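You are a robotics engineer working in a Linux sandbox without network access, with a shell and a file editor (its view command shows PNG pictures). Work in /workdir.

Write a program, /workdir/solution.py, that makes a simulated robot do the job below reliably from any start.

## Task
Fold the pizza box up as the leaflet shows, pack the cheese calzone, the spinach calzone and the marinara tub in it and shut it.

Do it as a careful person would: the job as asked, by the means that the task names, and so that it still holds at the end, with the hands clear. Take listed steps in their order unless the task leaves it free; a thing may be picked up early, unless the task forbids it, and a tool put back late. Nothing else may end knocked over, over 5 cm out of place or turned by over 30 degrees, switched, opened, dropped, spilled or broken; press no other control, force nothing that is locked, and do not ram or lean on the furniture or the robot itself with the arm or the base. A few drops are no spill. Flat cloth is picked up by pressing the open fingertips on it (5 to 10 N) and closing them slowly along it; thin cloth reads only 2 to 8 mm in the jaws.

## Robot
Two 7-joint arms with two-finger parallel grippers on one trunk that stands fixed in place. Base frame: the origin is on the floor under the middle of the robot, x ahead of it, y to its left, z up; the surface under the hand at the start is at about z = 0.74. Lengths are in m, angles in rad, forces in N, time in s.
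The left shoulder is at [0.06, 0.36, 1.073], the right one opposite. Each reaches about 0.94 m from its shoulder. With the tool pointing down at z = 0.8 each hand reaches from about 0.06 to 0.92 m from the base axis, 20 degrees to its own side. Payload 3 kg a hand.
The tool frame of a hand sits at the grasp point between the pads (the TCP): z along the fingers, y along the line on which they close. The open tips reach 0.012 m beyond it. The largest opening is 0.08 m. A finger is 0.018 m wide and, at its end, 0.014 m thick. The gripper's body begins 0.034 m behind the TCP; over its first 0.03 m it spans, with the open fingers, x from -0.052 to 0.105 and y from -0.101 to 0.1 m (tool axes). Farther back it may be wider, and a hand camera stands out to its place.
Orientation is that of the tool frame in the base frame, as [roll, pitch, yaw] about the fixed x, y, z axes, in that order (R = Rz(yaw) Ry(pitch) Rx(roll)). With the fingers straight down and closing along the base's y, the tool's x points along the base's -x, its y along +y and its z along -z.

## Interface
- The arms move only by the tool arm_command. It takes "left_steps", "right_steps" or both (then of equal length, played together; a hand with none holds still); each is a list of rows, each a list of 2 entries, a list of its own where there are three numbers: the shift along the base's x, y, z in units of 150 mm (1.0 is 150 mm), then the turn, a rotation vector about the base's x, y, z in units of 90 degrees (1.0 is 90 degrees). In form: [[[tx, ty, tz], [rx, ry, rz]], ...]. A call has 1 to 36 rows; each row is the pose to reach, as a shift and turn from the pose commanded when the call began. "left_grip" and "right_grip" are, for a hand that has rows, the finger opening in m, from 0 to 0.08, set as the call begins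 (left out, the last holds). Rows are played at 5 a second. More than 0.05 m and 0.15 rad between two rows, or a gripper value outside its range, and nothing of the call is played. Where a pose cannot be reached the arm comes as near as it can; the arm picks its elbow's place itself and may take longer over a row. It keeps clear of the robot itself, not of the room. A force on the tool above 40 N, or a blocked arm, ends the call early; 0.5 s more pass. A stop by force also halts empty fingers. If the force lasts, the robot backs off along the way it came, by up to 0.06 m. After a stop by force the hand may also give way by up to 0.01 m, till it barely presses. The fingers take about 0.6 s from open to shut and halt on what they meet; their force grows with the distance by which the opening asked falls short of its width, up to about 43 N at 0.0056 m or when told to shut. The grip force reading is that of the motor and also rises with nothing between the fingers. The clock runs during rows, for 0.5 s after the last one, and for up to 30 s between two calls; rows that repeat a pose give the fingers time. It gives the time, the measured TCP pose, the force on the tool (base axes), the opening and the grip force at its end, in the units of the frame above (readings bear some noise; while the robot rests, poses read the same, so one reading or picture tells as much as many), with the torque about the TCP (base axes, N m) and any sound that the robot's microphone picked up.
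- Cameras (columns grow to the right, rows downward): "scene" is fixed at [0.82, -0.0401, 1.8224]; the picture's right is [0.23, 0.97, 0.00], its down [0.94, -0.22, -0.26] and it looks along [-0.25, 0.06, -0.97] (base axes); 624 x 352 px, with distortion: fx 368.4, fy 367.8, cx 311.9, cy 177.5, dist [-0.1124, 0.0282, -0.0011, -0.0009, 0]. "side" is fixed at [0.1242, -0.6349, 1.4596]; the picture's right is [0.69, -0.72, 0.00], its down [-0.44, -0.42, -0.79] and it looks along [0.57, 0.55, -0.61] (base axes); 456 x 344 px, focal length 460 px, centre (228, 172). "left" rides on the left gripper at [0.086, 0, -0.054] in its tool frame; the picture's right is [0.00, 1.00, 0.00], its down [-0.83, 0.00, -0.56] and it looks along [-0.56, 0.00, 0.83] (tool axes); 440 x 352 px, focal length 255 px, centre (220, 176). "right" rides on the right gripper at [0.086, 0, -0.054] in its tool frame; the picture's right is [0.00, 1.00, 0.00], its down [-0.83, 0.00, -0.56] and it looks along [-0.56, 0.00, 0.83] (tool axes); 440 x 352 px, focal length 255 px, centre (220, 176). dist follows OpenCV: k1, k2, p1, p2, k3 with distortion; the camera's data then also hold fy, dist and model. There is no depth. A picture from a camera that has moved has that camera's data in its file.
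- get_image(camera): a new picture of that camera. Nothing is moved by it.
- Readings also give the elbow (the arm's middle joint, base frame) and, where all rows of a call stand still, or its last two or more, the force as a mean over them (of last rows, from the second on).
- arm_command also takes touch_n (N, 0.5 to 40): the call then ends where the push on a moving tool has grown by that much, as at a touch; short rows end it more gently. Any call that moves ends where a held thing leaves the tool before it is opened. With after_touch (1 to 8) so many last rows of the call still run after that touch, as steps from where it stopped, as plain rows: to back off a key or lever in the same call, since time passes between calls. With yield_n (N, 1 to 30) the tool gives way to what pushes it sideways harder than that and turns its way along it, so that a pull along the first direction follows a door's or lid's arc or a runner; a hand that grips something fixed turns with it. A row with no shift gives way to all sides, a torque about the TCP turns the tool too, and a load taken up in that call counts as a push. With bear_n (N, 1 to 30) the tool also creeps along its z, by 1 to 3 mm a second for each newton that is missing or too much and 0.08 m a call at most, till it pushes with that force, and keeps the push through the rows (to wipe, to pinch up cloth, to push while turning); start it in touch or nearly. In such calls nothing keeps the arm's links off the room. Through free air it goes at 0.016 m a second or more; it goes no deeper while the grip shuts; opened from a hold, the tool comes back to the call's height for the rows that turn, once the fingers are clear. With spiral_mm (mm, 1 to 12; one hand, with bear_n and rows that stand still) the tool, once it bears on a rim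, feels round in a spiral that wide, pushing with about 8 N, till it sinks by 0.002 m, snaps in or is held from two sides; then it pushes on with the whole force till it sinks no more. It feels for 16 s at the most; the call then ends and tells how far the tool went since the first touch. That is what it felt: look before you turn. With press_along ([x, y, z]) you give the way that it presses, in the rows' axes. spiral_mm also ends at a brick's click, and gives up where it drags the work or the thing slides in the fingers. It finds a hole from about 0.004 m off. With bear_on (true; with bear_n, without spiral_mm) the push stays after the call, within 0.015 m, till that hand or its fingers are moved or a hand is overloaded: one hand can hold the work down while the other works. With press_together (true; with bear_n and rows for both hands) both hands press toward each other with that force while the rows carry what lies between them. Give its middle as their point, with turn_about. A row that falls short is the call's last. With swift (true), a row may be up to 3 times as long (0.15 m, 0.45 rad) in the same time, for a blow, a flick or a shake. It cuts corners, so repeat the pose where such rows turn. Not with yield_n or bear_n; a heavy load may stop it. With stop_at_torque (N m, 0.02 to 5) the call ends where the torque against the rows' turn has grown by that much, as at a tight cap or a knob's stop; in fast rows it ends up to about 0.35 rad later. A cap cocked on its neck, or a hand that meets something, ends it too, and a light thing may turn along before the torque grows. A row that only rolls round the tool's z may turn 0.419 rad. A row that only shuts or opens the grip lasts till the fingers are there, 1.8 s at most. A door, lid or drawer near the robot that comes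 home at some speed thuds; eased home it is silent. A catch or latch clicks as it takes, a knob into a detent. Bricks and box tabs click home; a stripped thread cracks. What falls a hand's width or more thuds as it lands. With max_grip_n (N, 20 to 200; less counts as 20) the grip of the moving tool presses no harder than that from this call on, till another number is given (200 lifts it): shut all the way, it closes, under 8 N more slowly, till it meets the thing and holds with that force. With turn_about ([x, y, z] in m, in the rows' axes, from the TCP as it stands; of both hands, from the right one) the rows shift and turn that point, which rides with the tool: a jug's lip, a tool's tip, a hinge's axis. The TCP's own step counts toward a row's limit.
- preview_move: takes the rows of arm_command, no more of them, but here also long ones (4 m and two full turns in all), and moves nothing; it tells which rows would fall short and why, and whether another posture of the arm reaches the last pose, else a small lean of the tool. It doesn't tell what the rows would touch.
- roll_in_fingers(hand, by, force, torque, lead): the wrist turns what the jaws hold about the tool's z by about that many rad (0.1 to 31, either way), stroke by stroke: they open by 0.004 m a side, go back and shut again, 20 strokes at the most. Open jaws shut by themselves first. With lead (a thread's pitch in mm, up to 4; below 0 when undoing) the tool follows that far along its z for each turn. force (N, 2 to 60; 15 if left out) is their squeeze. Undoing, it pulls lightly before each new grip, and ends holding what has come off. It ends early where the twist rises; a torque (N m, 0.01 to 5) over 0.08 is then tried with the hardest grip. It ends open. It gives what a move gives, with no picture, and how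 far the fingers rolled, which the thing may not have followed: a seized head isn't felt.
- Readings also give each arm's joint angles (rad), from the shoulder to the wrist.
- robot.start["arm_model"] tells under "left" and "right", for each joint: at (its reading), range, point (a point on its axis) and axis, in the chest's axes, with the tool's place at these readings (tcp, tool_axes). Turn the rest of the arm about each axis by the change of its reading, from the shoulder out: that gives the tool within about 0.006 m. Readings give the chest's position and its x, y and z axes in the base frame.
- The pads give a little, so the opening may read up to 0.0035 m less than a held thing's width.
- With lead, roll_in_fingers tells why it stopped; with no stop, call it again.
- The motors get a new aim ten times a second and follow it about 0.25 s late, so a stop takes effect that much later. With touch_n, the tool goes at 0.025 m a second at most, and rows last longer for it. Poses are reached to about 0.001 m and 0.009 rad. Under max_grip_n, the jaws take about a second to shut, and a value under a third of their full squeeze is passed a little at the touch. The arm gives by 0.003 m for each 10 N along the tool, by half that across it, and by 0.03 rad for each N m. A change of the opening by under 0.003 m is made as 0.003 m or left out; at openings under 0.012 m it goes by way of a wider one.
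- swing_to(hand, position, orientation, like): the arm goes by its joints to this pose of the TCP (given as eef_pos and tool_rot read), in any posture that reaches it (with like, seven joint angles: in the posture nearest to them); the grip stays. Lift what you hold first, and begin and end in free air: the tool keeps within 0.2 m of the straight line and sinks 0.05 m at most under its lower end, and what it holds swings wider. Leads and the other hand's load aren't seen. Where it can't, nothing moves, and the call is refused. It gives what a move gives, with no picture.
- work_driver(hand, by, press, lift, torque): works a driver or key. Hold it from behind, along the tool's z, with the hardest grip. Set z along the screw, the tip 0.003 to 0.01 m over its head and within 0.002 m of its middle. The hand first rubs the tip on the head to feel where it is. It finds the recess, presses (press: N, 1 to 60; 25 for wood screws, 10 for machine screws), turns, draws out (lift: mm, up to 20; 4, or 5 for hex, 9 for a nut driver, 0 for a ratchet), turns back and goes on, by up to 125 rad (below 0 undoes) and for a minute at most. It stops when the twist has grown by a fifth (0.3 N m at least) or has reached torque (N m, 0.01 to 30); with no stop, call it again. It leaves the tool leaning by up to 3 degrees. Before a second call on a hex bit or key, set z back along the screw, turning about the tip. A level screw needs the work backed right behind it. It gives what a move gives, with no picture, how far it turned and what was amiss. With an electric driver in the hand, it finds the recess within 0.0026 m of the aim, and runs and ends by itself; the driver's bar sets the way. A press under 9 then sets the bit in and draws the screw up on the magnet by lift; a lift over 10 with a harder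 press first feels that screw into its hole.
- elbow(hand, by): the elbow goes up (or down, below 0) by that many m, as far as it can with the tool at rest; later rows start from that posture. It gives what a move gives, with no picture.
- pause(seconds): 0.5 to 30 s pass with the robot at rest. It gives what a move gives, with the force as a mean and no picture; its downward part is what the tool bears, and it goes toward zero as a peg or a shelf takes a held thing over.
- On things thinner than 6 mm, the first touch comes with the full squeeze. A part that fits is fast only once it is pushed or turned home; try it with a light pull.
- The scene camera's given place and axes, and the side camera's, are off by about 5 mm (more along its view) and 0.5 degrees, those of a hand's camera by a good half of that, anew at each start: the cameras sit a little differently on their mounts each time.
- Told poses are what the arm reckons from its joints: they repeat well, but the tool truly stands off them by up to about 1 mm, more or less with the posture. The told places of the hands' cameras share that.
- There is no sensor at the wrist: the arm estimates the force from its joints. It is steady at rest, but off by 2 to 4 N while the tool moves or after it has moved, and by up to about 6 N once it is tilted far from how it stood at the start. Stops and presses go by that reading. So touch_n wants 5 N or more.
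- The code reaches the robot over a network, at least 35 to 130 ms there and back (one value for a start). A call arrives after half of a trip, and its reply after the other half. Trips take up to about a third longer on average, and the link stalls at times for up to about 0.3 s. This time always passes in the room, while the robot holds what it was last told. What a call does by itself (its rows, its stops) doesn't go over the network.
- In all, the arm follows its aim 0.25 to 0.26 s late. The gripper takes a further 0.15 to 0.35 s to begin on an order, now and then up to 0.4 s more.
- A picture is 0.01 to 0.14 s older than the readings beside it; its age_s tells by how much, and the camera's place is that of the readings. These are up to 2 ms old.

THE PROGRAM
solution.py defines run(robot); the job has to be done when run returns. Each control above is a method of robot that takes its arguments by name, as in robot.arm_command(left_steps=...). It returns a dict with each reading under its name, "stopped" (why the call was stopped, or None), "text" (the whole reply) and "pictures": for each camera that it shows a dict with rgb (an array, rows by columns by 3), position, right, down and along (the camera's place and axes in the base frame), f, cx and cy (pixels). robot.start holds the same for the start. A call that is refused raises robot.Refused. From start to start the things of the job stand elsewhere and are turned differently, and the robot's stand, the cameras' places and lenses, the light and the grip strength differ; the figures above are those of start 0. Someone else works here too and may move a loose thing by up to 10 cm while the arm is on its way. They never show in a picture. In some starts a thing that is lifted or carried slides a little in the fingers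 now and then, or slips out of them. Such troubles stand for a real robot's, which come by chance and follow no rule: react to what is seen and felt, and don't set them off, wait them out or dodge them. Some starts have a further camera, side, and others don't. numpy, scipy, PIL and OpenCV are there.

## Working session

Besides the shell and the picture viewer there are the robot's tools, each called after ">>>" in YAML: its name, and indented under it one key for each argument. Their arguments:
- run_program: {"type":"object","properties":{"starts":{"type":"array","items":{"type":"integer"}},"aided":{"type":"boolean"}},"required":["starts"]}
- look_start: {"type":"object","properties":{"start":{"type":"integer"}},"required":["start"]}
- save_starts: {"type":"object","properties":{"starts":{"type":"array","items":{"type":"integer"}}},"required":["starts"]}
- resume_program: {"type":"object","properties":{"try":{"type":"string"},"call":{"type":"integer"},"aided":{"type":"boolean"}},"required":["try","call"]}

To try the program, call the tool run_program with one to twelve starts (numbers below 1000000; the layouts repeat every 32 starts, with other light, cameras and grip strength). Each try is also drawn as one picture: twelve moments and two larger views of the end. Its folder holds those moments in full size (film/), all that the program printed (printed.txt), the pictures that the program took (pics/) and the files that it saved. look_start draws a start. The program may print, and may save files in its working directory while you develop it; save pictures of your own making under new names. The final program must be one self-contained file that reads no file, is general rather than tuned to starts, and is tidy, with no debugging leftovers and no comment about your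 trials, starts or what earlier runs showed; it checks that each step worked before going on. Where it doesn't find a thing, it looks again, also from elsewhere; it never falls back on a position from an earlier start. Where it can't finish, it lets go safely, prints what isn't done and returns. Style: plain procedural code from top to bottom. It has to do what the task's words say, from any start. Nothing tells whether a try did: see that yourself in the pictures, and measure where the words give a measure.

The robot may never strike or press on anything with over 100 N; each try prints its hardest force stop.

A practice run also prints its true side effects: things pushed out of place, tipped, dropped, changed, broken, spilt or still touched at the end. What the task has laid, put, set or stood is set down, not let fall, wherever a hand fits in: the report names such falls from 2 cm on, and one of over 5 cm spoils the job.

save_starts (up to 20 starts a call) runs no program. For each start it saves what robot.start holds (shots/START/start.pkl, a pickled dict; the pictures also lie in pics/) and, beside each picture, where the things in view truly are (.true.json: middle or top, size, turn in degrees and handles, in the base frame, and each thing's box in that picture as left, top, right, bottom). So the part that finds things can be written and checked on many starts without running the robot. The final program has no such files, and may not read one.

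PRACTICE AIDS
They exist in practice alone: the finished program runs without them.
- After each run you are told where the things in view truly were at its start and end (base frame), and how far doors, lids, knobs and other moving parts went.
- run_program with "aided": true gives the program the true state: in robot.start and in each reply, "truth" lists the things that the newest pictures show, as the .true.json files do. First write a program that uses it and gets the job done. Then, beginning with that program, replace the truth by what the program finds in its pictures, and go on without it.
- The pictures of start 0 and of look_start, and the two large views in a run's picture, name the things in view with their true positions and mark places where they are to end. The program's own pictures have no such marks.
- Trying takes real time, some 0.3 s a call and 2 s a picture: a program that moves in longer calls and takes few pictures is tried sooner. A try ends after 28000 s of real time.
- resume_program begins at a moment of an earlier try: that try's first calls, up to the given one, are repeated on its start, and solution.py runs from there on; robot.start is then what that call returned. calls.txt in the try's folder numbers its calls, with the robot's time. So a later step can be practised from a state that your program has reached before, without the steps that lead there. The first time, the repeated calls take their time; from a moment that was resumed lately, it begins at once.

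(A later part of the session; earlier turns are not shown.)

```bash
cd /workdir; cat src/g_run.py src/dev.py src/d_look.py src/e_food.py
```

```text
# ---------------------------------------------------------------- the job

def withdraw():
    """Set down what is carried, let go of the box and take both hands out of the way."""
    hand, state['load'] = state['load'], None
    if hand and holds_food(hand):
        move(hand, raised(aim(hand), (TABLE_Z + 0.02 - aim(hand)[0][2]) * 1000), touch_n=7)
    for hand in HANDS:
        grip(hand, min(80, opening(hand) + (20 if opening(hand) > 1 else 0)), max_grip_n=200)
    for hand in HANDS:
        if aim(hand)[0][2] < TABLE_Z + 0.22:
            move(hand, backed(aim(hand), 80), may_stop=True)
    for hand in HANDS * 2:
        try:
            park(hand)
        except (Setback, state['robot'].Refused) as trouble:
            print(f'The {hand} hand is not yet out of the way: {trouble}')


def attempt(action, look_again=None, tries=TRIES):
    """Do an action; after a setback let go, look again and repeat it. Returns whether it got done."""
    for count in range(tries):
        try:
            if count and look_again:
                look_again()
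            action()
            return True
        except (Setback, state['robot'].Refused) as trouble:
            print(f'Setback: {trouble}')
            withdraw()
    return False


def fold(action, hand, results, also=None):
    """Make a fold and see that it stays. results gives the angles at which the creases should then rest,
    also those of other creases that move along."""
    def look():
        locate_box(hand, results)

    def unfinished():
        return [name for name, angle in results.items() if state['folds'][name] < angle - 15]

    def fold_and_look():
        if unfinished():
            action()
            state['folds'].update(results)
        state['folds'].update(also or {})
        look()
        if unfinished():
            raise Setback(f'the {unfinished()[0]} has not stayed folded')

    return attempt(fold_and_look, look)


def job():
    """The steps of the job in their order, each as what it does and a function that tells whether it got done."""
    def look_at_table():
        find_all_food(locate_box('left'))

    def ears(hand):
        return lambda: fold(lambda: fold_ears(hand), hand, {ear_name(SIDE_OF[hand], end): 54 for end in (-1, 1)})

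    def packing(slot):
        return lambda: attempt(lambda: pack(slot), look_at_table, 6)

    def both(part, angle):
        return {f'{name} {part}': angle for name in NAME_OF.values()}

    tray = {'wall top': 89, 'inner wall': 90, **both('front ear', 90), **both('back ear', 55)}
    return [
        ('find the blank and the food', lambda: attempt(survey)),
        ('move the food out of the way', lambda: attempt(clear_work_place, look_at_table, 8)),
        ('fold up the right side', lambda: fold(fold_right_side, 'left', {'right side': 57})),
        ('fold up the left side', lambda: fold(fold_left_side, 'right', {'left side': 57})),
        ('fold in the left ears', ears('right')),
        ('fold in the right ears', ears('left')),
        ('fold up the front wall', lambda: fold(raise_front_wall, 'left', {'front wall': 55}, {
            'wall top': 6, 'inner wall': 2, **both('front ear', 66), **both('side', 55)})),
        ('roll the front wall over', lambda: fold(roll_front_wall, 'left', {'front wall': 90, **both('side', 89)}, tray)),
        ('raise the back wall and fold the flap', lambda: fold(
            raise_lid, 'left', {'back wall': 35, 'lid flap': 60}, both('back ear', 84))),
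        ('fold in the wings', lambda: fold(fold_wings, 'left', both('lid wing', 55))),
        ('find the food again', lambda: attempt(look_at_table)),
        ('pack the first calzone', packing(SLOTS[0])),
        ('pack the second calzone', packing(SLOTS[1])),
        ('pack the marinara tub', packing(SLOTS[2])),
        ('tuck the wings into the box', lambda: fold(tuck_wings, 'left', {'back wall': 90, 'lid': 60}, {
            **both('lid wing', 87), **both('back ear', 90)})),
        ('tuck the flap in and shut the lid', lambda: fold(tuck_flap, 'left', {'lid': 91, 'lid flap': 88})),
    ]


def run(robot):
    state.update(robot=robot, reply=robot.start, clicks=0, load=None, mount={hand: np.zeros(6) for hand in HANDS},
                 folds={panel[0]: 0 for panel in PANELS[1:]})
    state['aim'] = {hand: measured(hand) for hand in HANDS}
    steps = job()
    for index, (_, step) in enumerate(steps):
        if not step():
            print('Not done: ' + '; '.join(what for what, _ in steps[index:]) + '.')
            return
    withdraw()
    print('The box is folded, packed and shut.')


# ================= DEV OVERLAY =================
import pickle, os, time, traceback, inspect
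np.set_printoptions(precision=1, suppress=True, linewidth=200)
DEV = dict(n=0, T={}, looks=0)
def log(*a): print(*a, file=open('log.txt', 'a'))
def fmt(v): return '(' + ' '.join('%.1f' % x for x in v) + ')'
class Spy:
    def __init__(s, r): s.r = r; s.start = r.start; s.Refused = r.Refused
    def __getattr__(s, name):
        def call(**kw):
            where = [f.function + ':' + str(f.lineno) for f in inspect.stack(0)[1:9] if f.function not in ('play', 'move', 'grip', 'wait', '<lambda>', '<listcomp>', 'call')][:2]
            try: r = getattr(s.r, name)(**kw)
            except s.r.Refused as e:
                DEV['n'] += 1; log(f"[{DEV['n']}] REFUSED {name} {where} {e}"); raise
            DEV['n'] += 1
            if name == 'get_image':
                DEV['now'] = {t['name']: t for t in r.get('truth', [])}; DEV['T'].update(DEV['now'])
            else:
                DEV['last'] = r
            extra = [l for l in r['text'].split('\n') if l and not l.startswith(('t:', 'left_', 'right_', 'chest', 'stops so far', 'left joints', 'right joints'))]
            if name in ('arm_command', 'swing_to'):
                x, y, yaw = state.get('box', (0, 0, 0)); Q = yawed(yaw); out = []
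                for h in HANDS:
                    if h + '_steps' in kw or kw.get('hand') == h or np.linalg.norm(r[h + '_contact_force']) > 6:
                        out.append(f"{h[0].upper()}{fmt((np.array(r[h + '_eef_pos']) - (x, y, TABLE_Z)) @ Q * 1000)} F{fmt(np.array(r[h + '_contact_force']) @ Q)} op{r[h + '_opening'] * 1000:.1f}/{r[h + '_finger_force']}")
                log(f"[{DEV['n']}]", '<'.join(where), 'SW' if name == 'swing_to' else '', *out, *[e[:130] for e in extra if name != 'swing_to' or r['stopped']])
            if name == 'arm_command' and any(w.split(':')[0] in PROBE for w in where[:1]): probe()
            return r
        return call
def probe():
    r = state['robot'].get_image(camera=PROBECAM); f = {k[10:]: t['now'] for k, t in DEV['now'].items() if 'now' in t}; t = tbox(); b = state['box']
    old = DEV.setdefault('probed', {}); log('   ->', {k: v for k, v in f.items() if abs(v - old.get(k, 0)) > 0.9}, fmt((*((np.subtract(t[:2], b[:2])) @ yawed(b[2])[:2, :2] * 1000), wrap(t[2] - b[2]))))
    old.update({k: v for k, v in f.items() if abs(v - old.get(k, 0)) > 0.9})
def tbox():
    b = DEV['T'].get('pizza box'); return b and (*(np.array(b['centre'][:2]) + 0.0018 * yawed(b['yaw'])[:2, 1]), wrap(b['yaw'] + 180))
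def tfolds(): return {k[10:]: t['now'] for k, t in DEV['T'].items() if 'now' in t and k.startswith('pizza box ')}
_snap, _accept, _gather, _fit_box, _print = snap, accept_box, gather_food, fit_box, print
def snap(hand):
    p = _snap(hand); DEV['looks'] += 1; p['id'] = DEV['looks']
    os.makedirs('looks', exist_ok=True)
    q = {k: v for k, v in p.items() if k not in ('rgb', 'pale', 'free')}
    q.update(rgb=p['rgb'].astype(np.uint8), tool=measured(hand), width=opening(hand), T=dict(DEV['T']), now=list(DEV.get('now', [])), step=DEV.get('step'), call=DEV['n'],
             by=[f.function for f in inspect.stack(0)[1:6]], state={k: pickle.loads(pickle.dumps(state.get(k))) for k in ('box', 'folds', 'mount', 'edge', 'end', 'food')})
    pickle.dump(q, open(f"looks/{p['id']:03d}.pkl", 'wb')); return p
def fit_box(pictures, measure, span, spin):
    pickle.dump(dict(ids=[p['id'] for p in pictures], measure=dict(measure), span=span, spin=spin), open(f"looks/{pictures[-1]['id']:03d}.fit", 'wb'))
    g, sh = _fit_box(pictures, measure, span, spin); t, f = tbox(), tfolds()
    log(f"FIT {[p['id'] for p in pictures]} share {sh:.2f} at {fmt((g['x'], g['y'], g['yaw']))}", 'err ' + fmt((g['x'] - t[0] * 1000, g['y'] - t[1] * 1000, wrap(g['yaw'] - t[2]))) if t else '',
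        {m: (round(float(g[m])), f.get(m)) for m in measure}, 'TRUE', {k: v for k, v in f.items() if abs(v - state['folds'][k]) > 4 and k not in measure})
    if USE_TRUTH and t and span < 200 and 'edge' in state:
        g.update({m: f.get(m, g[m]) for m in measure}, x=t[0] * 1000, y=t[1] * 1000, yaw=t[2]); sh = 1
    return g, sh
def gather_food(pictures):
    ok = _gather(pictures); out = []
    for it in state['food']:
        c = [t for k, t in DEV['T'].items() if it['kind'] in k]
        out.append(it['kind'][0] + fmt(it['at'] * 1000) + f"{it['yaw']:.0f}" + ('e' + fmt(min(((it['at'] - t['centre'][:2]) * 1000 for t in c), key=np.linalg.norm)) if c else ''))
    if pictures: log('FOOD', [p['id'] for p in pictures], ok, *out)
    return ok
def print(*a, **k):
    if 'file' not in k: log('PRINT', *a)
    _print(*a, **k)
def run(robot):
    spy = Spy(robot)
    state.update(robot=spy, reply=robot.start, clicks=0, load=None, mount={hand: np.zeros(6) for hand in HANDS}, folds={panel[0]: 0 for panel in PANELS[1:]})
    state['aim'] = {hand: measured(hand) for hand in HANDS}
    first = 0
    if RESUME:
        RESUME[0] = RESUME[0] if isinstance(RESUME[0], str) else min(RESUME[0], key=lambda d: abs(pickle.load(open(f'/workdir/runs/{d}/step{RESUME[1]:02d}.pkl', 'rb'))['t'] - robot.start['t']))
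        saved = pickle.load(open(f'/workdir/runs/{RESUME[0]}/step{RESUME[1]:02d}.pkl', 'rb')); first = RESUME[2] if len(RESUME) > 2 else RESUME[1]
        spy.start = saved.pop('start'); DEV['n'] = saved.pop('n'); saved.pop('t', 0); state.update(saved)
    steps = job()
    try:
        if EXP: exec(open('/workdir/' + EXP).read(), globals())
        for index, (what, step) in enumerate(steps):
            if index < first: continue
            if index > LAST: return
            wait(0.5); DEV['step'] = index
            pickle.dump({**{k: v for k, v in state.items() if k not in ('robot', 'reply')}, 'n': DEV['n'], 't': state['reply']['t'], 'start': {k: v for k, v in spy.start.items() if k != 'pictures'}}, open(f'step{index:02d}.pkl', 'wb'))
            log(f"==== STEP {index} call {DEV['n']} t={state['reply']['t']} cpu={time.process_time():.0f}: {what}", f"edge {state['edge']:.4f} end {state['end']:.3f} mount {state['mount']}" if index == 1 else '')
            if not step():
                print('Not done: ' + what); return
        withdraw(); print('The box is folded, packed and shut.')
    except Exception:
        log(traceback.format_exc()); raise

# ---------------------------------------------------------------- looking around

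FOOD_VIEWS = [('left', (0.60, 0.22), 0.48, 0, 2), ('left', (0.76, 0.14), 0.45, 0, 18),
              ('right', (0.72, -0.15), 0.48, 0, 14), ('left', (0.62, 0.05), 0.42, -60, 12),
              ('left', (0.72, 0.32), 0.40, 0, 14), ('right', (0.60, -0.10), 0.42, 50, 12)]


def table_view(hand, spot, distance, heading, slant):
    return view(hand, vec(*spot, TABLE_Z), distance, heading, slant)


def accept_box(guess, measure=()):
    state['box'] = guess['x'] / 1000, guess['y'] / 1000, wrap(guess['yaw'])
    state['folds'].update({name: guess[name] for name in measure})


def locate_box(hand, folds=None):
    """Find the box again and read the angles of some folds; each is given with the angle that it should have."""
    measure = dict(folds or {})
    if state['folds']['back wall'] > 15:        # the raised back wall sags under the lid, so it is read every time
        measure.setdefault('back wall', round(state['folds']['back wall']))
    sideways = 70 * SIDE_OF[hand]
    if 'back wall' in measure:
        target = (0, -110, 60) if state['folds']['lid'] < 30 else (0, -20, 80)
        distance, views = 0.42, ((sideways / 3, 8), (sideways * 1.2, 30))
    else:
        target, distance, views = (0, 0, 20), 0.34, ((0, 22), (sideways, 18))
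    for farther in (0, 0.1):
        pictures = [view(hand, box_point(target), distance + farther, heading, slant) for heading, slant in views]
        guess, share = fit_box(pictures, measure, 120 + 1000 * farther, 45)
        if share > 0.55:
            accept_box(guess, measure)
            return pictures
    raise Setback('the box is not to be seen')


def calibrate_cameras():
    """Find how each hand's camera sits on its mount, from three views of the flat blank."""
    x, y, yaw = state['box']
    guess = {'x': x * 1000, 'y': y * 1000, 'yaw': yaw}
    for hand in HANDS:
        side = SIDE_OF[hand]
        pictures = [view(hand, vec(min(x, 0.64), max(y, -0.2) - side * beside, TABLE_Z), distance, side * heading, slant)
                    for beside, distance, heading, slant in ((0.03, 0.42, 0, 8), (0.0, 0.30, 80, 20), (0.08, 0.30, -50, 12))]
        guess, share = fit_box(pictures, (), 120, 30)
        offsets = {(hand, k): state['mount'][hand][k] for k in range(6)}
        spreads = {'x': 20, 'y': 20, 'yaw': 5, **{(hand, k): 4 if k < 3 else 0.4 for k in range(6)}}
        guess, share = fit_outline(pictures, {**guess, **offsets}, spreads)
        if share < 0.7:
            raise Setback('the views of the blank do not agree')
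        state['mount'][hand] = vec(*[guess[name] for name in offsets])
        accept_box(guess)


def gather_food(pictures):
    """List the food in these pictures, each thing from the picture taken most nearly above it."""
    food = []
    for item in sorted((item for picture in pictures for item in find_food(picture)), key=lambda item: item['range']):
        alike = sum(other['kind'] == item['kind'] for other in food)
        if alike < FOOD[item['kind']]['count'] and all(np.linalg.norm(item['at'] - other['at']) > 0.035 for other in food):
            food.append(item)
    state['food'] = food
    return len(food) == sum(kind['count'] for kind in FOOD.values())


def find_all_food(pictures=()):
    """Look from one place after another till all the food has been seen."""
    pictures = list(pictures)
    for place in FOOD_VIEWS:
        if gather_food(pictures):
            return
        pictures.append(table_view(*place))
    if not gather_food(pictures):
        raise Setback('not all of the food is to be seen')


def survey():
    """Find the blank, the table's borders, the leaflet and the food."""
    pictures = [table_view(*place) for place in FOOD_VIEWS[:3]]
    state['box'] = 0.65, -0.15, 0
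    guess, share = fit_box(pictures, (), 240, 180)
    if share < 0.4:
        guess, share = fit_box([table_view('right', (0.6, y), 0.5, 0, 4) for y in (-0.35, -0.1)], (), 300, 180)
    if share < 0.4:
        raise Setback('the blank is not to be seen')
    accept_box(guess)
    calibrate_cameras()
    edge, end = table_borders(pictures[0])
    if edge is None:
        edge, end = table_borders(table_view('left', (0.52, 0.25), 0.5, 0, 0))
    if edge is None:
        raise Setback("the table's edge is not to be seen")
    state['edge'], state['end'] = edge, end
    state['leaflet'] = leaflet_heights(pictures[1:])
    find_all_food(pictures)


# ---------------------------------------------------------------- handling the food

SLOTS = [('calzone', -36, -26, 90), ('calzone', 36, -26, -90), ('tub', 0, 50, None)]    # kind, X, Y, yaw in the box


def middle_line(item):
    return item['at'] + np.outer((-1, 0, 1), cos_sin(item['yaw'])) * FOOD[item['kind']]['half_length']


def others(item):
    return [other for other in state['food'] if other is not item]


def gap_between(item, other):
    apart = np.linalg.norm(middle_line(item)[:, None] - middle_line(other), axis=2).min()
    return apart - FOOD[item['kind']]['radius'] - FOOD[other['kind']]['radius']


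def heights_around(item):
    """A plan of how high everything but this piece of food stands."""
    heights = np.zeros(PLAN.shape[:2], np.float32)
    for other in others(item):
        ends = cells_of(middle_line(other)).tolist()
        cv2.line(heights, ends[0], ends[2], 0.032, round(2 * FOOD[other['kind']]['radius'] / CELL))
    return np.maximum.reduce([heights, box_heights(state['box']), state['leaflet']])


def hand_points(width):
    """Points (m, tool frame) on the parts of the open hand that could touch something."""
    fingers = [(x, side * (width / 2 + y), z) for side in (-1, 1) for x in (-9, 9)
               for y, z in ((0, 12), (14, 12), (18, -10), (26, -34))]
    body = [(x, y, z) for x in (-30, 0, 30) for y in range(-100, 101, 10) for z in (-34, -90)]
    fittings = [(x, y, -38) for x in (-52, 55, 80, 105) for y in (-20, 0, 20)]
    return np.array(fingers + body + fittings) / 1000


def within_reach(hand, pose):
    shoulder = np.array(state['robot'].start['chest position']) + state['robot'].start['arm_model'][hand]['point'][0]
    return np.linalg.norm(backed(pose, 207)[0] - shoulder) < 0.795


def grasps_of(item, upright):
    """The clear ways to take a piece of food, as (hand, pose, opening), the plainest first."""
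    kind, heights = FOOD[item['kind']], heights_around(item)
    tight, roomy = grown(heights, 0.004), grown(heights, 0.014)
    ground = vec(*item['at'], TABLE_Z + value_at(box_heights(state['box']), item['at']).clip(0, 0.003))
    twists = range(-90, 90, 15) if item['kind'] == 'tub' else [0] if upright else (0, -15, 15, -30, 30)
    tilts = [(0, 0)] if upright else itertools.product((0, 10, -10, 20, 30, 38), (0, -6, 6))
    found = []
    for (pitch, roll), twist, flip, width in itertools.product(tilts, twists, (0, 180), (78, kind['width'] + 12)):
        axes = yawed(item['yaw'] + twist + flip) @ DOWN @ turn((0, 1, 0), pitch) @ turn((1, 0, 0), roll)
        points = hand_points(width) @ axes.T
        place = ground + (0, 0, max(kind['grasp_z'], 0.003 - points[:, 2].min()))
        points += place
        if (points[:, 2] - TABLE_Z - value_at(tight, points)).min() < 0.002 or (twist and item['kind'] != 'tub' and width < 78):
            continue
        cramped = (points[:, 2] - TABLE_Z - value_at(roomy, points)).min() < 0.002
        cost = abs(pitch) / 15 + abs(roll) / 3 + 2 * cramped + (width < 78) + 0.1 * axes[0, 0]
        cost += abs(twist) / (8 if item['kind'] == 'calzone' else 900)
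        found += [(cost + 3 * (hand == 'right'), hand, (place, axes), width) for hand in HANDS
                  if within_reach(hand, (place, axes))]
    return [each[1:] for each in sorted(found, key=lambda each: each[0])]


def carry_path(grasp, goal, spin, height):
    """From a grasp up by height (mm), over to the goal while turning by spin, and down to it."""
    across = [(grasp[0] + part * (goal - grasp[0]), yawed(part * spin) @ grasp[1])
              for part in sweep(0, 1, min(0.34, 45 / (abs(spin) + 1)))]
    return [grasp] + [raised(pose, height) for pose in [grasp] + across] + [across[-1]]


def spare_room():
    """A plan of how far each cell is from the table's borders and from where the box and the hands will work."""
    x, y = PLAN[..., 0], PLAN[..., 1]
    taken = sum(box_heights(box) for box in box_path(state['box'] if is_tray() else edge_place()))
    free = on_table(0.012) & (y > 0.13) & ((y > 0.18) | (x > state['edge'] + 0.09)) & (grown(taken, 0.014) == 0)
    inside, outside = (cv2.distanceTransform(mask.astype(np.uint8), cv2.DIST_L2, 5) for mask in (free, ~free))
    return (inside - outside) * CELL


def astray(item, room):
    """By how much (m) a piece of food lies in the way, or too far off for the upright left hand."""
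    in_the_way = FOOD[item['kind']]['radius'] - value_at(room, middle_line(item)).min()
    return max(in_the_way, np.linalg.norm(item['at'] - (0.06, 0.36)) - 0.77)


def plan_aside(item):
    """How to take a piece of food to a free spot near the left hand: (hand, opening, path, its new place)."""
    room, spots = spare_room(), []
    for x, y, spin in itertools.product(np.arange(0.5, 0.83, 0.015), np.arange(0.0, 0.4, 0.015), range(-90, 91, 30)):
        goal = dict(item, at=vec(x, y), yaw=item['yaw'] + spin)
        gap, off = min(gap_between(goal, other) for other in others(item)), astray(goal, room)
        if gap > 0.025 and off < max(0, astray(item, room) - 0.03):
            cost = 400 * max(off + 0.008, 0) + 100 * max(0.045 - gap, 0) + abs(spin) / 200 - 4 * min(y, 0.28)
            spots.append((cost + np.linalg.norm(goal['at'] - item['at']), spin, goal))
    spots.sort(key=lambda spot: spot[0])
    for hand, grasp, width in grasps_of(item, upright=False)[:60]:
        if not can_follow(hand, [raised(grasp, 75), grasp]):
            continue
        paths = ((carry_path(grasp, vec(*goal['at'], grasp[0][2]), spin, 66 if is_tray() else 38), goal)
                 for _, spin, goal in spots)
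        for path, goal in itertools.islice((each for each in paths if within_reach(hand, each[0][-1])), 15):
            if can_follow(hand, path):
                return hand, width, path, goal
    raise Setback(f"no way was found to move the {item['kind']}")


def plan_packing(item, slot):
    """How to take a piece of food to its slot in the box, as plan_aside gives it; None where there is no way."""
    kind, x, y, yaw = slot
    place = box_point((x, y, max(FOOD[kind]['grasp_z'] * 1000 + 3.5, 22)))
    for hand, grasp, width in grasps_of(item, upright=True):
        if yaw is None:
            spin = wrap(2 * (state['box'][2] - np.degrees(np.arctan2(grasp[1][1, 1], grasp[1][0, 1])))) / 2
            spins = spin, spin - np.copysign(180, spin)
        else:
            spin = wrap(state['box'][2] + yaw - item['yaw'])
            spins = spin, spin - np.copysign(360, spin)
        for spin in spins:
            path = carry_path(grasp, place, spin, 66)
            if abs(spin) < 200 and can_follow(hand, path):
                return hand, width, path, dict(item, at=place[:2], yaw=item['yaw'] + spin)
    return None


def holds_food(hand):
    return state['reply'][hand + '_finger_force'] > 1.0 and opening(hand) > 30


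def squeeze(hand, kind):
    """Close on food in small steps, just hard enough to lift it."""
    width = FOOD[kind]['width'] - 1.6
    grip(hand, width + 11, rows=1, max_grip_n=20)
    for _ in range(8):
        grip(hand, width + 5, rows=1)
        grip(hand, width, rows=1)
        wait(0.5)
        force = state['reply'][hand + '_finger_force']
        if force >= FOOD[kind]['force']:
            return
        width -= 0.7 if force > 0.5 else 1.4
    raise Setback(f'the {kind} is not in the fingers')


def hover_over(item, plan):
    """Go above a piece of food and look, till it is seen to lie where the plan takes it. Returns that plan."""
    for looks in range(5):
        planned = plan(item)
        if planned is None:
            raise Setback(f"the {item['kind']} cannot be reached")
        hand, width, path, _ = planned
        hover = raised(path[0], 75)
        if looks and np.linalg.norm(hover[0] - aim(hand)[0]) < 0.015 and np.linalg.norm(
                rotation_between(hover[1], aim(hand)[1])) < 0.3:
            return planned
        park(OTHER[hand])
        travel(hand, (vec(min(hover[0][0], 0.72), hover[0][1], TABLE_Z + 0.22), hover[1]))
        move(hand, raised(hover, 50), hover, width=78)
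        seen = [each for each in find_food(snap(hand)) if each['kind'] == item['kind']
                and np.linalg.norm(each['at'] - item['at']) < 0.04]
        if not seen:
            raise Setback(f"the {item['kind']} is no longer where it was")
        item.update(seen[0])
    raise Setback(f"the {item['kind']} does not stay in its place")


def carry(item, plan):
    """Pick up a piece of food, take it where the plan says and set it down."""
    kind = item['kind']
    hand, width, path, goal = hover_over(item, plan)
    move(hand, raised(path[0], 75), raised(path[0], 30), width=width)
    if move(hand, path[0], touch_n=7) and aim(hand)[0][2] > path[0][0][2] + 0.003:
        raise Setback(f'the fingers met something at the {kind}')
    move(hand, path[0])
    squeeze(hand, kind)
    state['load'] = hand
    move(hand, raised(path[0], 8), path[1], step=0.02)
    move(hand, *path[2:-1], step=0.03)
    if not holds_food(hand):
        raise Setback(f'the {kind} has slipped out')
    snap(hand)
    if move(hand, path[-1], touch_n=7) and aim(hand)[0][2] > path[-1][0][2] + 0.008:
        raise Setback(f'the {kind} met something on its way down')
    grip(hand, opening(hand) + 6, max_grip_n=200)
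    state['load'] = None
    item.update(goal)
    move(hand, raised(path[-1], 90))


def clear_work_place():
    """Move aside all food that lies in the way or too far off, and see that it has got there."""
    for _ in range(8):
        room = spare_room()
        waiting = [item for item in state['food'] if astray(item, room) > 0.004]
        if not waiting:
            return
        carry(max(waiting, key=lambda item: item['at'][1]), plan_aside)
        if len(waiting) == 1:
            find_all_food()
    raise Setback('food still lies in the way')


def place_in_box(item):
    """Where a piece of food lies in the box's frame (mm), and its yaw there."""
    x, y, yaw = state['box']
    return (vec(*item['at'], 0) - (x, y, 0)) @ yawed(yaw) * 1000, wrap(item['yaw'] - yaw)


def fills(item, slot):
    kind, x, y, yaw = slot
    at, turned = place_in_box(item)
    return item['kind'] == kind and np.abs(at[:2] - (x, y)).max() < 14 and (
        yaw is None or abs(wrap(2 * (turned - yaw))) < 40)


def pack(slot):
    """Lay a piece of food in its slot and see that it lies there."""
    for _ in range(4):
        if any(fills(item, slot) for item in state['food']):
            return
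        loose = [item for item in state['food']
                 if item['kind'] == slot[0] and not any(fills(item, other) for other in SLOTS)]
        item = min(loose, key=lambda item: np.linalg.norm(place_in_box(item)[0]))
        if plan_packing(item, slot) is None:
            carry(item, plan_aside)
        else:
            carry(item, lambda item: plan_packing(item, slot))
        find_all_food(locate_box('left'))
    raise Setback(f'the {slot[0]} is not in its place in the box')
```

```bash
cd /workdir; cat src/b_vision.py; cat lg.sh; cat sub.py
```

```text
# ---------------------------------------------------------------- pictures

def snap(hand):
    """A picture from a hand's camera, with a mask of the pixels that the fingers leave free."""
    wait(0.5)
    return prepared(hand, state['robot'].get_image(camera=hand)['pictures'][hand], measured(hand), opening(hand))


def prepared(hand, shot, tool, width):
    picture = dict(hand=hand, rgb=shot['rgb'].astype(np.float32), place=np.array(shot['position']),
                   axes=np.column_stack([shot['right'], shot['down'], shot['along']]),
                   focal=shot['f'], centre=vec(shot['cx'], shot['cy']) - 0.5)
    pale = picture['rgb'].min(axis=2) - 0.6 * np.ptp(picture['rgb'], axis=2)
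    picture['pale'] = cv2.GaussianBlur(pale.clip(0), (0, 0), 0.6)
    free = np.zeros(picture['pale'].shape, np.uint8)
    free[3:-3, 3:-3] = 1
    for side in (-1, 1):
        finger = [(x, side * (width / 2 + y), z) for x in (-12, 12)
                  for y, z in ((-4, 14), (18, 14), (-4, -34), (32, -34))]
        pixels = project(picture, tool[0] + np.array(finger) / 1000 @ tool[1].T, np.zeros(6))
        cv2.fillConvexPoly(free, cv2.convexHull(pixels.astype(np.int32)), 0)
    picture['free'] = free.astype(np.float32)
    return picture


def project(picture, points, mount=None):
    """Pixels of points; mount is the camera's offset from its told place (mm, then degrees)."""
    mount = state['mount'][picture['hand']] if mount is None else mount
    seen = (points - picture['place']) @ picture['axes'] - mount[:3] / 1000
    seen = seen @ Rotation.from_rotvec(np.radians(mount[3:])).as_matrix()
    return picture['centre'] + picture['focal'] * seen[..., :2] / np.maximum(seen[..., 2:], 0.02)


def sample(image, pixels):
    """The image's values at pixels given as rows by columns by 2; zero outside it."""
    return cv2.remap(image, pixels.astype(np.float32), None, cv2.INTER_LINEAR)


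def view_pose(target, distance, heading, slant):
    """Hand pose whose camera sees the target clear of the fingers, looking toward heading at a slant from above."""
    c, s = cos_sin(slant)
    axes = yawed(heading) @ turn((0, 1, 0), CAMERA_TILT - slant - 8) @ DOWN
    return target - distance * yawed(heading) @ vec(s, 0, -c) - axes @ CAMERA_AT, axes


def view(hand, target, distance, heading, slant):
    """A picture of the target from the wanted direction, or from the nearest one that the arm can reach."""
    poses = (view_pose(target, distance, heading + swerve, slant + steeper)
             for swerve in (0, 20, -20, 40, -40, 70, -70) for steeper in (0, -10, 10))
    pose = next((pose for pose in poses if can_follow(hand, [pose])), None)
    if pose is None:
        raise Setback('there is no place to look from')
    park(OTHER[hand])
    travel(hand, pose)
    if opening(hand) < 75:
        grip(hand, 80)
    return snap(hand)


# ---------------------------------------------------------------- seeing the box

def blank_panels():
    """The panels of the flat blank: name, parent, a point of the hinge, the way away from it, convex outlines."""
    def band(half, y0, y1):
        return [(-half, y0), (half, y0), (half, y1), (-half, y1)]

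    tabs = [[(s * 33, 207), (s * 67, 207), (s * 67, 210), (s * 33, 210)] for s in (-1, 1)]
    panels = [('floor', None, (0, 0), (0, 1), [band(91.5, -96.6, 96.6)]),
              ('front wall', 'floor', (0, 96.6), (0, 1), [band(91.5, 96.6, 149.6)]),
              ('wall top', 'front wall', (0, 149.6), (0, 1), [band(88, 149.6, 156.4)]),
              ('inner wall', 'wall top', (0, 156.4), (0, 1), [band(86.3, 156.4, 207)] + tabs),
              ('back wall', 'floor', (0, -96.6), (0, -1), [band(91.5, -96.6, -149.5)]),
              ('lid', 'back wall', (0, -149.5), (0, -1), [band(87, -149.5, -332.6)]),
              ('lid flap', 'lid', (0, -332.6), (0, -1), [[(-81, -332.6), (81, -332.6), (70, -377.3), (-70, -377.3)]])]
    wing = [(87, -156.5), (104, -163.5), (116, -176), (125, -191), (131, -208), (131, -308), (87, -325)]
    ear = [(94, 93.2), (142, 93.2), (142, 134), (132, 153), (94, 153)]
    for s, name in NAME_OF.items():
        wall = [(s * x, y) for x, y in ((91.5, -93.2), (143.5, -93.2), (143.5, 93.2), (91.5, 93.2))]
        panels.append((name + ' side', 'floor', (s * 91.5, 0), (s, 0), [wall]))
        panels.append((name + ' lid wing', 'lid', (s * 87, 0), (s, 0), [[(s * x, y) for x, y in wing]]))
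        for end in (-1, 1):
            panels.append((ear_name(s, end), name + ' side', (0, end * 93.2), (0, end),
                           [[(s * x, end * y) for x, y in ear]]))
    return panels


def ear_name(side, end):
    return NAME_OF[side] + (' front ear' if end > 0 else ' back ear')


PANELS = blank_panels()


def box_slabs(guess):
    """The corners (base frame) of every piece of card; guess gives x, y (mm), yaw and the folds' angles."""
    frames = {None: (vec(guess['x'], guess['y'], TABLE_Z * 1000 + 1.5), yawed(guess['yaw']))}
    slabs = []
    for name, parent, hinge, (dx, dy), outlines in PANELS:
        place, axes = frames[parent]
        pivot, folded = vec(*hinge, 0), axes @ turn((dy, -dx, 0), guess.get(name, 0))
        frames[name] = place + (axes - folded) @ pivot, folded
        for outline in outlines:
            corners = np.array([(x, y, z) for z in (-1.5, 1.5) for x, y in outline])
            slabs.append((frames[name][0] + corners @ folded.T) / 1000)
    return slabs


def silhouette(picture, slabs, spacing=0.005):
    """Points on the outline of the box's white faces, as weights of the slabs' corners, and the outward directions."""
    corners = np.vstack(slabs)
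    pixels = project(picture, corners)
    weights, normals, hulls, first = [], [], [], 0
    for slab in slabs:
        half = len(slab) // 2
        face = first + np.arange(half) + half * (np.dot(slab[half] - slab[0], picture['place'] - slab[0]) > 0)
        ring = face[cv2.convexHull(pixels[face].astype(np.float32), returnPoints=False)[:, 0]]
        along = pixels[np.roll(ring, -1)] - pixels[ring]
        outward = np.column_stack([along[:, 1], -along[:, 0]]) / (np.linalg.norm(along, axis=1)[:, None] + 1e-9)
        hulls.append((outward, np.sum(outward * pixels[ring], axis=1)))
        for a, b, normal in zip(ring, np.roll(ring, -1), outward):
            count = int(np.linalg.norm(corners[a] - corners[b]) / spacing)
            for part in (np.arange(count) + 0.5) / max(count, 1):
                weights.append(np.zeros(len(corners)))
                weights[-1][[a, b]] = 1 - part, part
                normals.append(normal)
        first += len(slab)
    weights, normals = np.array(weights), np.array(normals)
    points = project(picture, weights @ corners)
    open_air = np.ones(len(points), bool)
    for (outward, offsets), reach in itertools.product(hulls, (1, 4)):
        open_air &= ((points + reach * normals) @ outward.T - offsets).max(axis=1) > 0
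    return weights[open_air], normals[open_air]


def outline_score(picture, guess, shifts, reach):
    """For each shift (m) of the guessed box: how well its outline parts pale card from a darker ground."""
    slabs = box_slabs(guess)
    weights, normals = silhouette(picture, slabs, 0.005 if len(shifts) == 1 else 0.012)
    pixels = project(picture, weights @ np.vstack(slabs) + shifts[:, None])
    pale = cv2.GaussianBlur(picture['pale'], (0, 0), reach / 2.5)
    inside, outside = sample(pale, pixels - reach * normals), sample(pale, pixels + reach * normals)
    seen = sample(picture['free'], pixels - reach * normals) * sample(picture['free'], pixels + reach * normals)
    return np.sum(seen * (np.clip((inside - outside) / (0.3 * inside + 1), 0, 1) - 0.35), axis=1)


def edge_offsets(picture, pixels, normals, reach):
    """How far outward of each pixel the card's edge lies, whether there is one, and whether the pixel is in view."""
    offsets = np.arange(-reach - 1, reach + 1.25, 0.25)
    lines = pixels[:, None] + offsets[:, None] * normals[:, None]
    profile = sample(picture['pale'], lines)
    drop = profile[:, :-8] - profile[:, 8:]
    offsets, rows = offsets[4:-4], np.arange(len(pixels))
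    peak = np.argmax(drop * (1 - 0.4 * np.abs(offsets) / reach), axis=1)
    near = np.clip(drop - 0.6 * drop[rows, peak][:, None], 0, None) * (np.abs(offsets - offsets[peak][:, None]) < 1.6)
    seen = sample(picture['free'], lines).min(axis=1) > 0.99
    return near @ offsets / (near.sum(axis=1) + 1e-9), seen & (drop[rows, peak] > 6 + 0.08 * profile[rows, peak]), seen


def fit_outline(pictures, guess, spreads, reaches=(8, 5, 3, 2, 2)):
    """Adjust the values named in spreads, each about that uncertain, till the outline lies on the card's edges.

    Returns the new guess and the share of the visible outline that fits. Values named (hand, 0..5) are the
    offsets of that hand's camera."""
    names, spread = list(spreads), np.array(list(spreads.values()))
    prior = np.array([guess[name] for name in names], float)
    values = prior.copy()

    def pixels_for(values, outlines):
        trial = {**guess, **dict(zip(names, values))}
        corners = np.vstack(box_slabs(trial))
        mounts = {hand: vec(*[trial.get((hand, k), state['mount'][hand][k]) for k in range(6)]) for hand in HANDS}
        return [project(picture, weights @ corners, mounts[picture['hand']])
                for picture, (weights, _) in zip(pictures, outlines)]

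    for reach in reaches:
        slabs = box_slabs({**guess, **dict(zip(names, values))})
        outlines = [silhouette(picture, slabs) for picture in pictures]
        pixels, normals = pixels_for(values, outlines), [outward for _, outward in outlines]
        edges = [edge_offsets(*each, reach) for each in zip(pictures, pixels, normals)]
        miss, found, seen = (np.concatenate(part) for part in zip(*edges))
        slopes = np.column_stack([
            np.sum((np.vstack(pixels_for(values + nudge, outlines)) - np.vstack(pixels)) * np.vstack(normals), axis=1)
            for nudge in 0.1 * np.eye(len(names))]) / 0.1
        change = np.zeros(len(names))
        for _ in range(5):
            trust = found / (1 + ((miss - slopes @ change) / (0.25 * reach)) ** 2) ** 2
            change = np.linalg.solve(slopes.T * trust @ slopes + np.diag(spread ** -2.0),
                                     slopes.T * trust @ miss + (prior - values) / spread ** 2)
        values = values + change
    fitting = found & (np.abs(miss - slopes @ change) < 1.2)
    return {**guess, **dict(zip(names, values))}, fitting.sum() / max(seen.sum(), 100)


def likely_places(pictures, guess, span, spin):
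    """The best few guesses for the box within span (mm) and spin (degrees) of this one."""
    steps = np.linspace(-span, span, 2 * int(np.ceil(span / 10)) + 1)
    shifts = np.array([(x, y, 0) for x in steps for y in steps])
    found = []
    for yaw in guess['yaw'] + np.arange(-spin, spin + 1, 3):
        score = sum(outline_score(picture, {**guess, 'yaw': yaw}, shifts / 1000, 6) for picture in pictures)
        x, y, _ = shifts[np.argmax(score)]
        found.append((score.max(), {**guess, 'x': guess['x'] + x, 'y': guess['y'] + y, 'yaw': wrap(yaw)}))
    return [place for _, place in sorted(found, key=lambda each: -each[0])[:1 if span < 50 else 4]]


def likely_folds(pictures, guess, wanted):
    """The guess with the wanted folds at the angles that suit the pictures best, from flat to fully made."""
    for name, most in wanted.items():
        trials = [guess] + [{**guess, name: angle} for angle in range(0, most + 8, 3)]
        scores = [sum(outline_score(picture, trial, np.zeros((1, 3)), 2)[0] for picture in pictures) for trial in trials]
        scores[0] += 6
        guess = trials[np.argmax(scores)]
    return guess


def fit_box(pictures, measure, span, spin):
    """The box's place and folds that suit the pictures best, and the share of its outline that fits."""
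    x, y, yaw = state['box']
    guess = {'x': x * 1000, 'y': y * 1000, 'yaw': yaw, **state['folds']}
    spreads = {'x': 20, 'y': 20, 'yaw': 5, **{name: 2 for name, angle in state['folds'].items() if angle}}
    fits = [fit_outline(pictures, place, spreads) for place in likely_places(pictures, guess, span, spin)]
    guess, share = max(fits, key=lambda fit: fit[1])
    if not measure:
        return guess, share
    guess = likely_folds(pictures, {**guess, **state['folds']}, measure)
    return fit_outline(pictures, guess, {**spreads, **dict.fromkeys(measure, 6)}, (4, 3, 2, 2))

#!/bin/bash
# lg.sh RUN FROMSTEP TOSTEP [filter]  compact log
f=$(ls -d runs/*$1*|tail -1)/log.txt
awk -v a=$2 -v b=$3 '/^==== STEP/{s=$3} s>=a&&s<=b' $f | grep -v -E 'travel:|withdraw:|view:' | sed -E 's/<[a-z_<>]+:[0-9]+//; s/stopped in row ([0-9]+) \([a-z]+ hand\): /STOP\1 /; s/the force on the tool changed by as much.*/touch/; s/; the command.*//; s/\(the readings.*//; s/  +/ /g; s/\.0\b//g' | grep -E "${4:-.}" | cut -c1-${W:-200}
def sub(f,a,b):
    f='src/'+f+'.py'; s=open(f).read(); assert s.count(a)==1,(f,a,s.count(a)); open(f,'w').write(s.replace(a,b))
def subdef(f,name,new):
    import re
    f='src/'+f+'.py'; s=open(f).read(); m=re.search(r'^def '+name+r'\(.*?(?=^\S|\Z)',s,re.S|re.M) 
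    m=re.search(r'^def '+name+r'\(.*?\n(?=\n\n\S|\Z)',s,re.S|re.M); assert m,name
    s=s[:m.start()]+(new.strip('\n')+'\n' if new.strip() else '')+s[m.end()+(0 if new.strip() else 2):]; open(f,'w').write(s)
```

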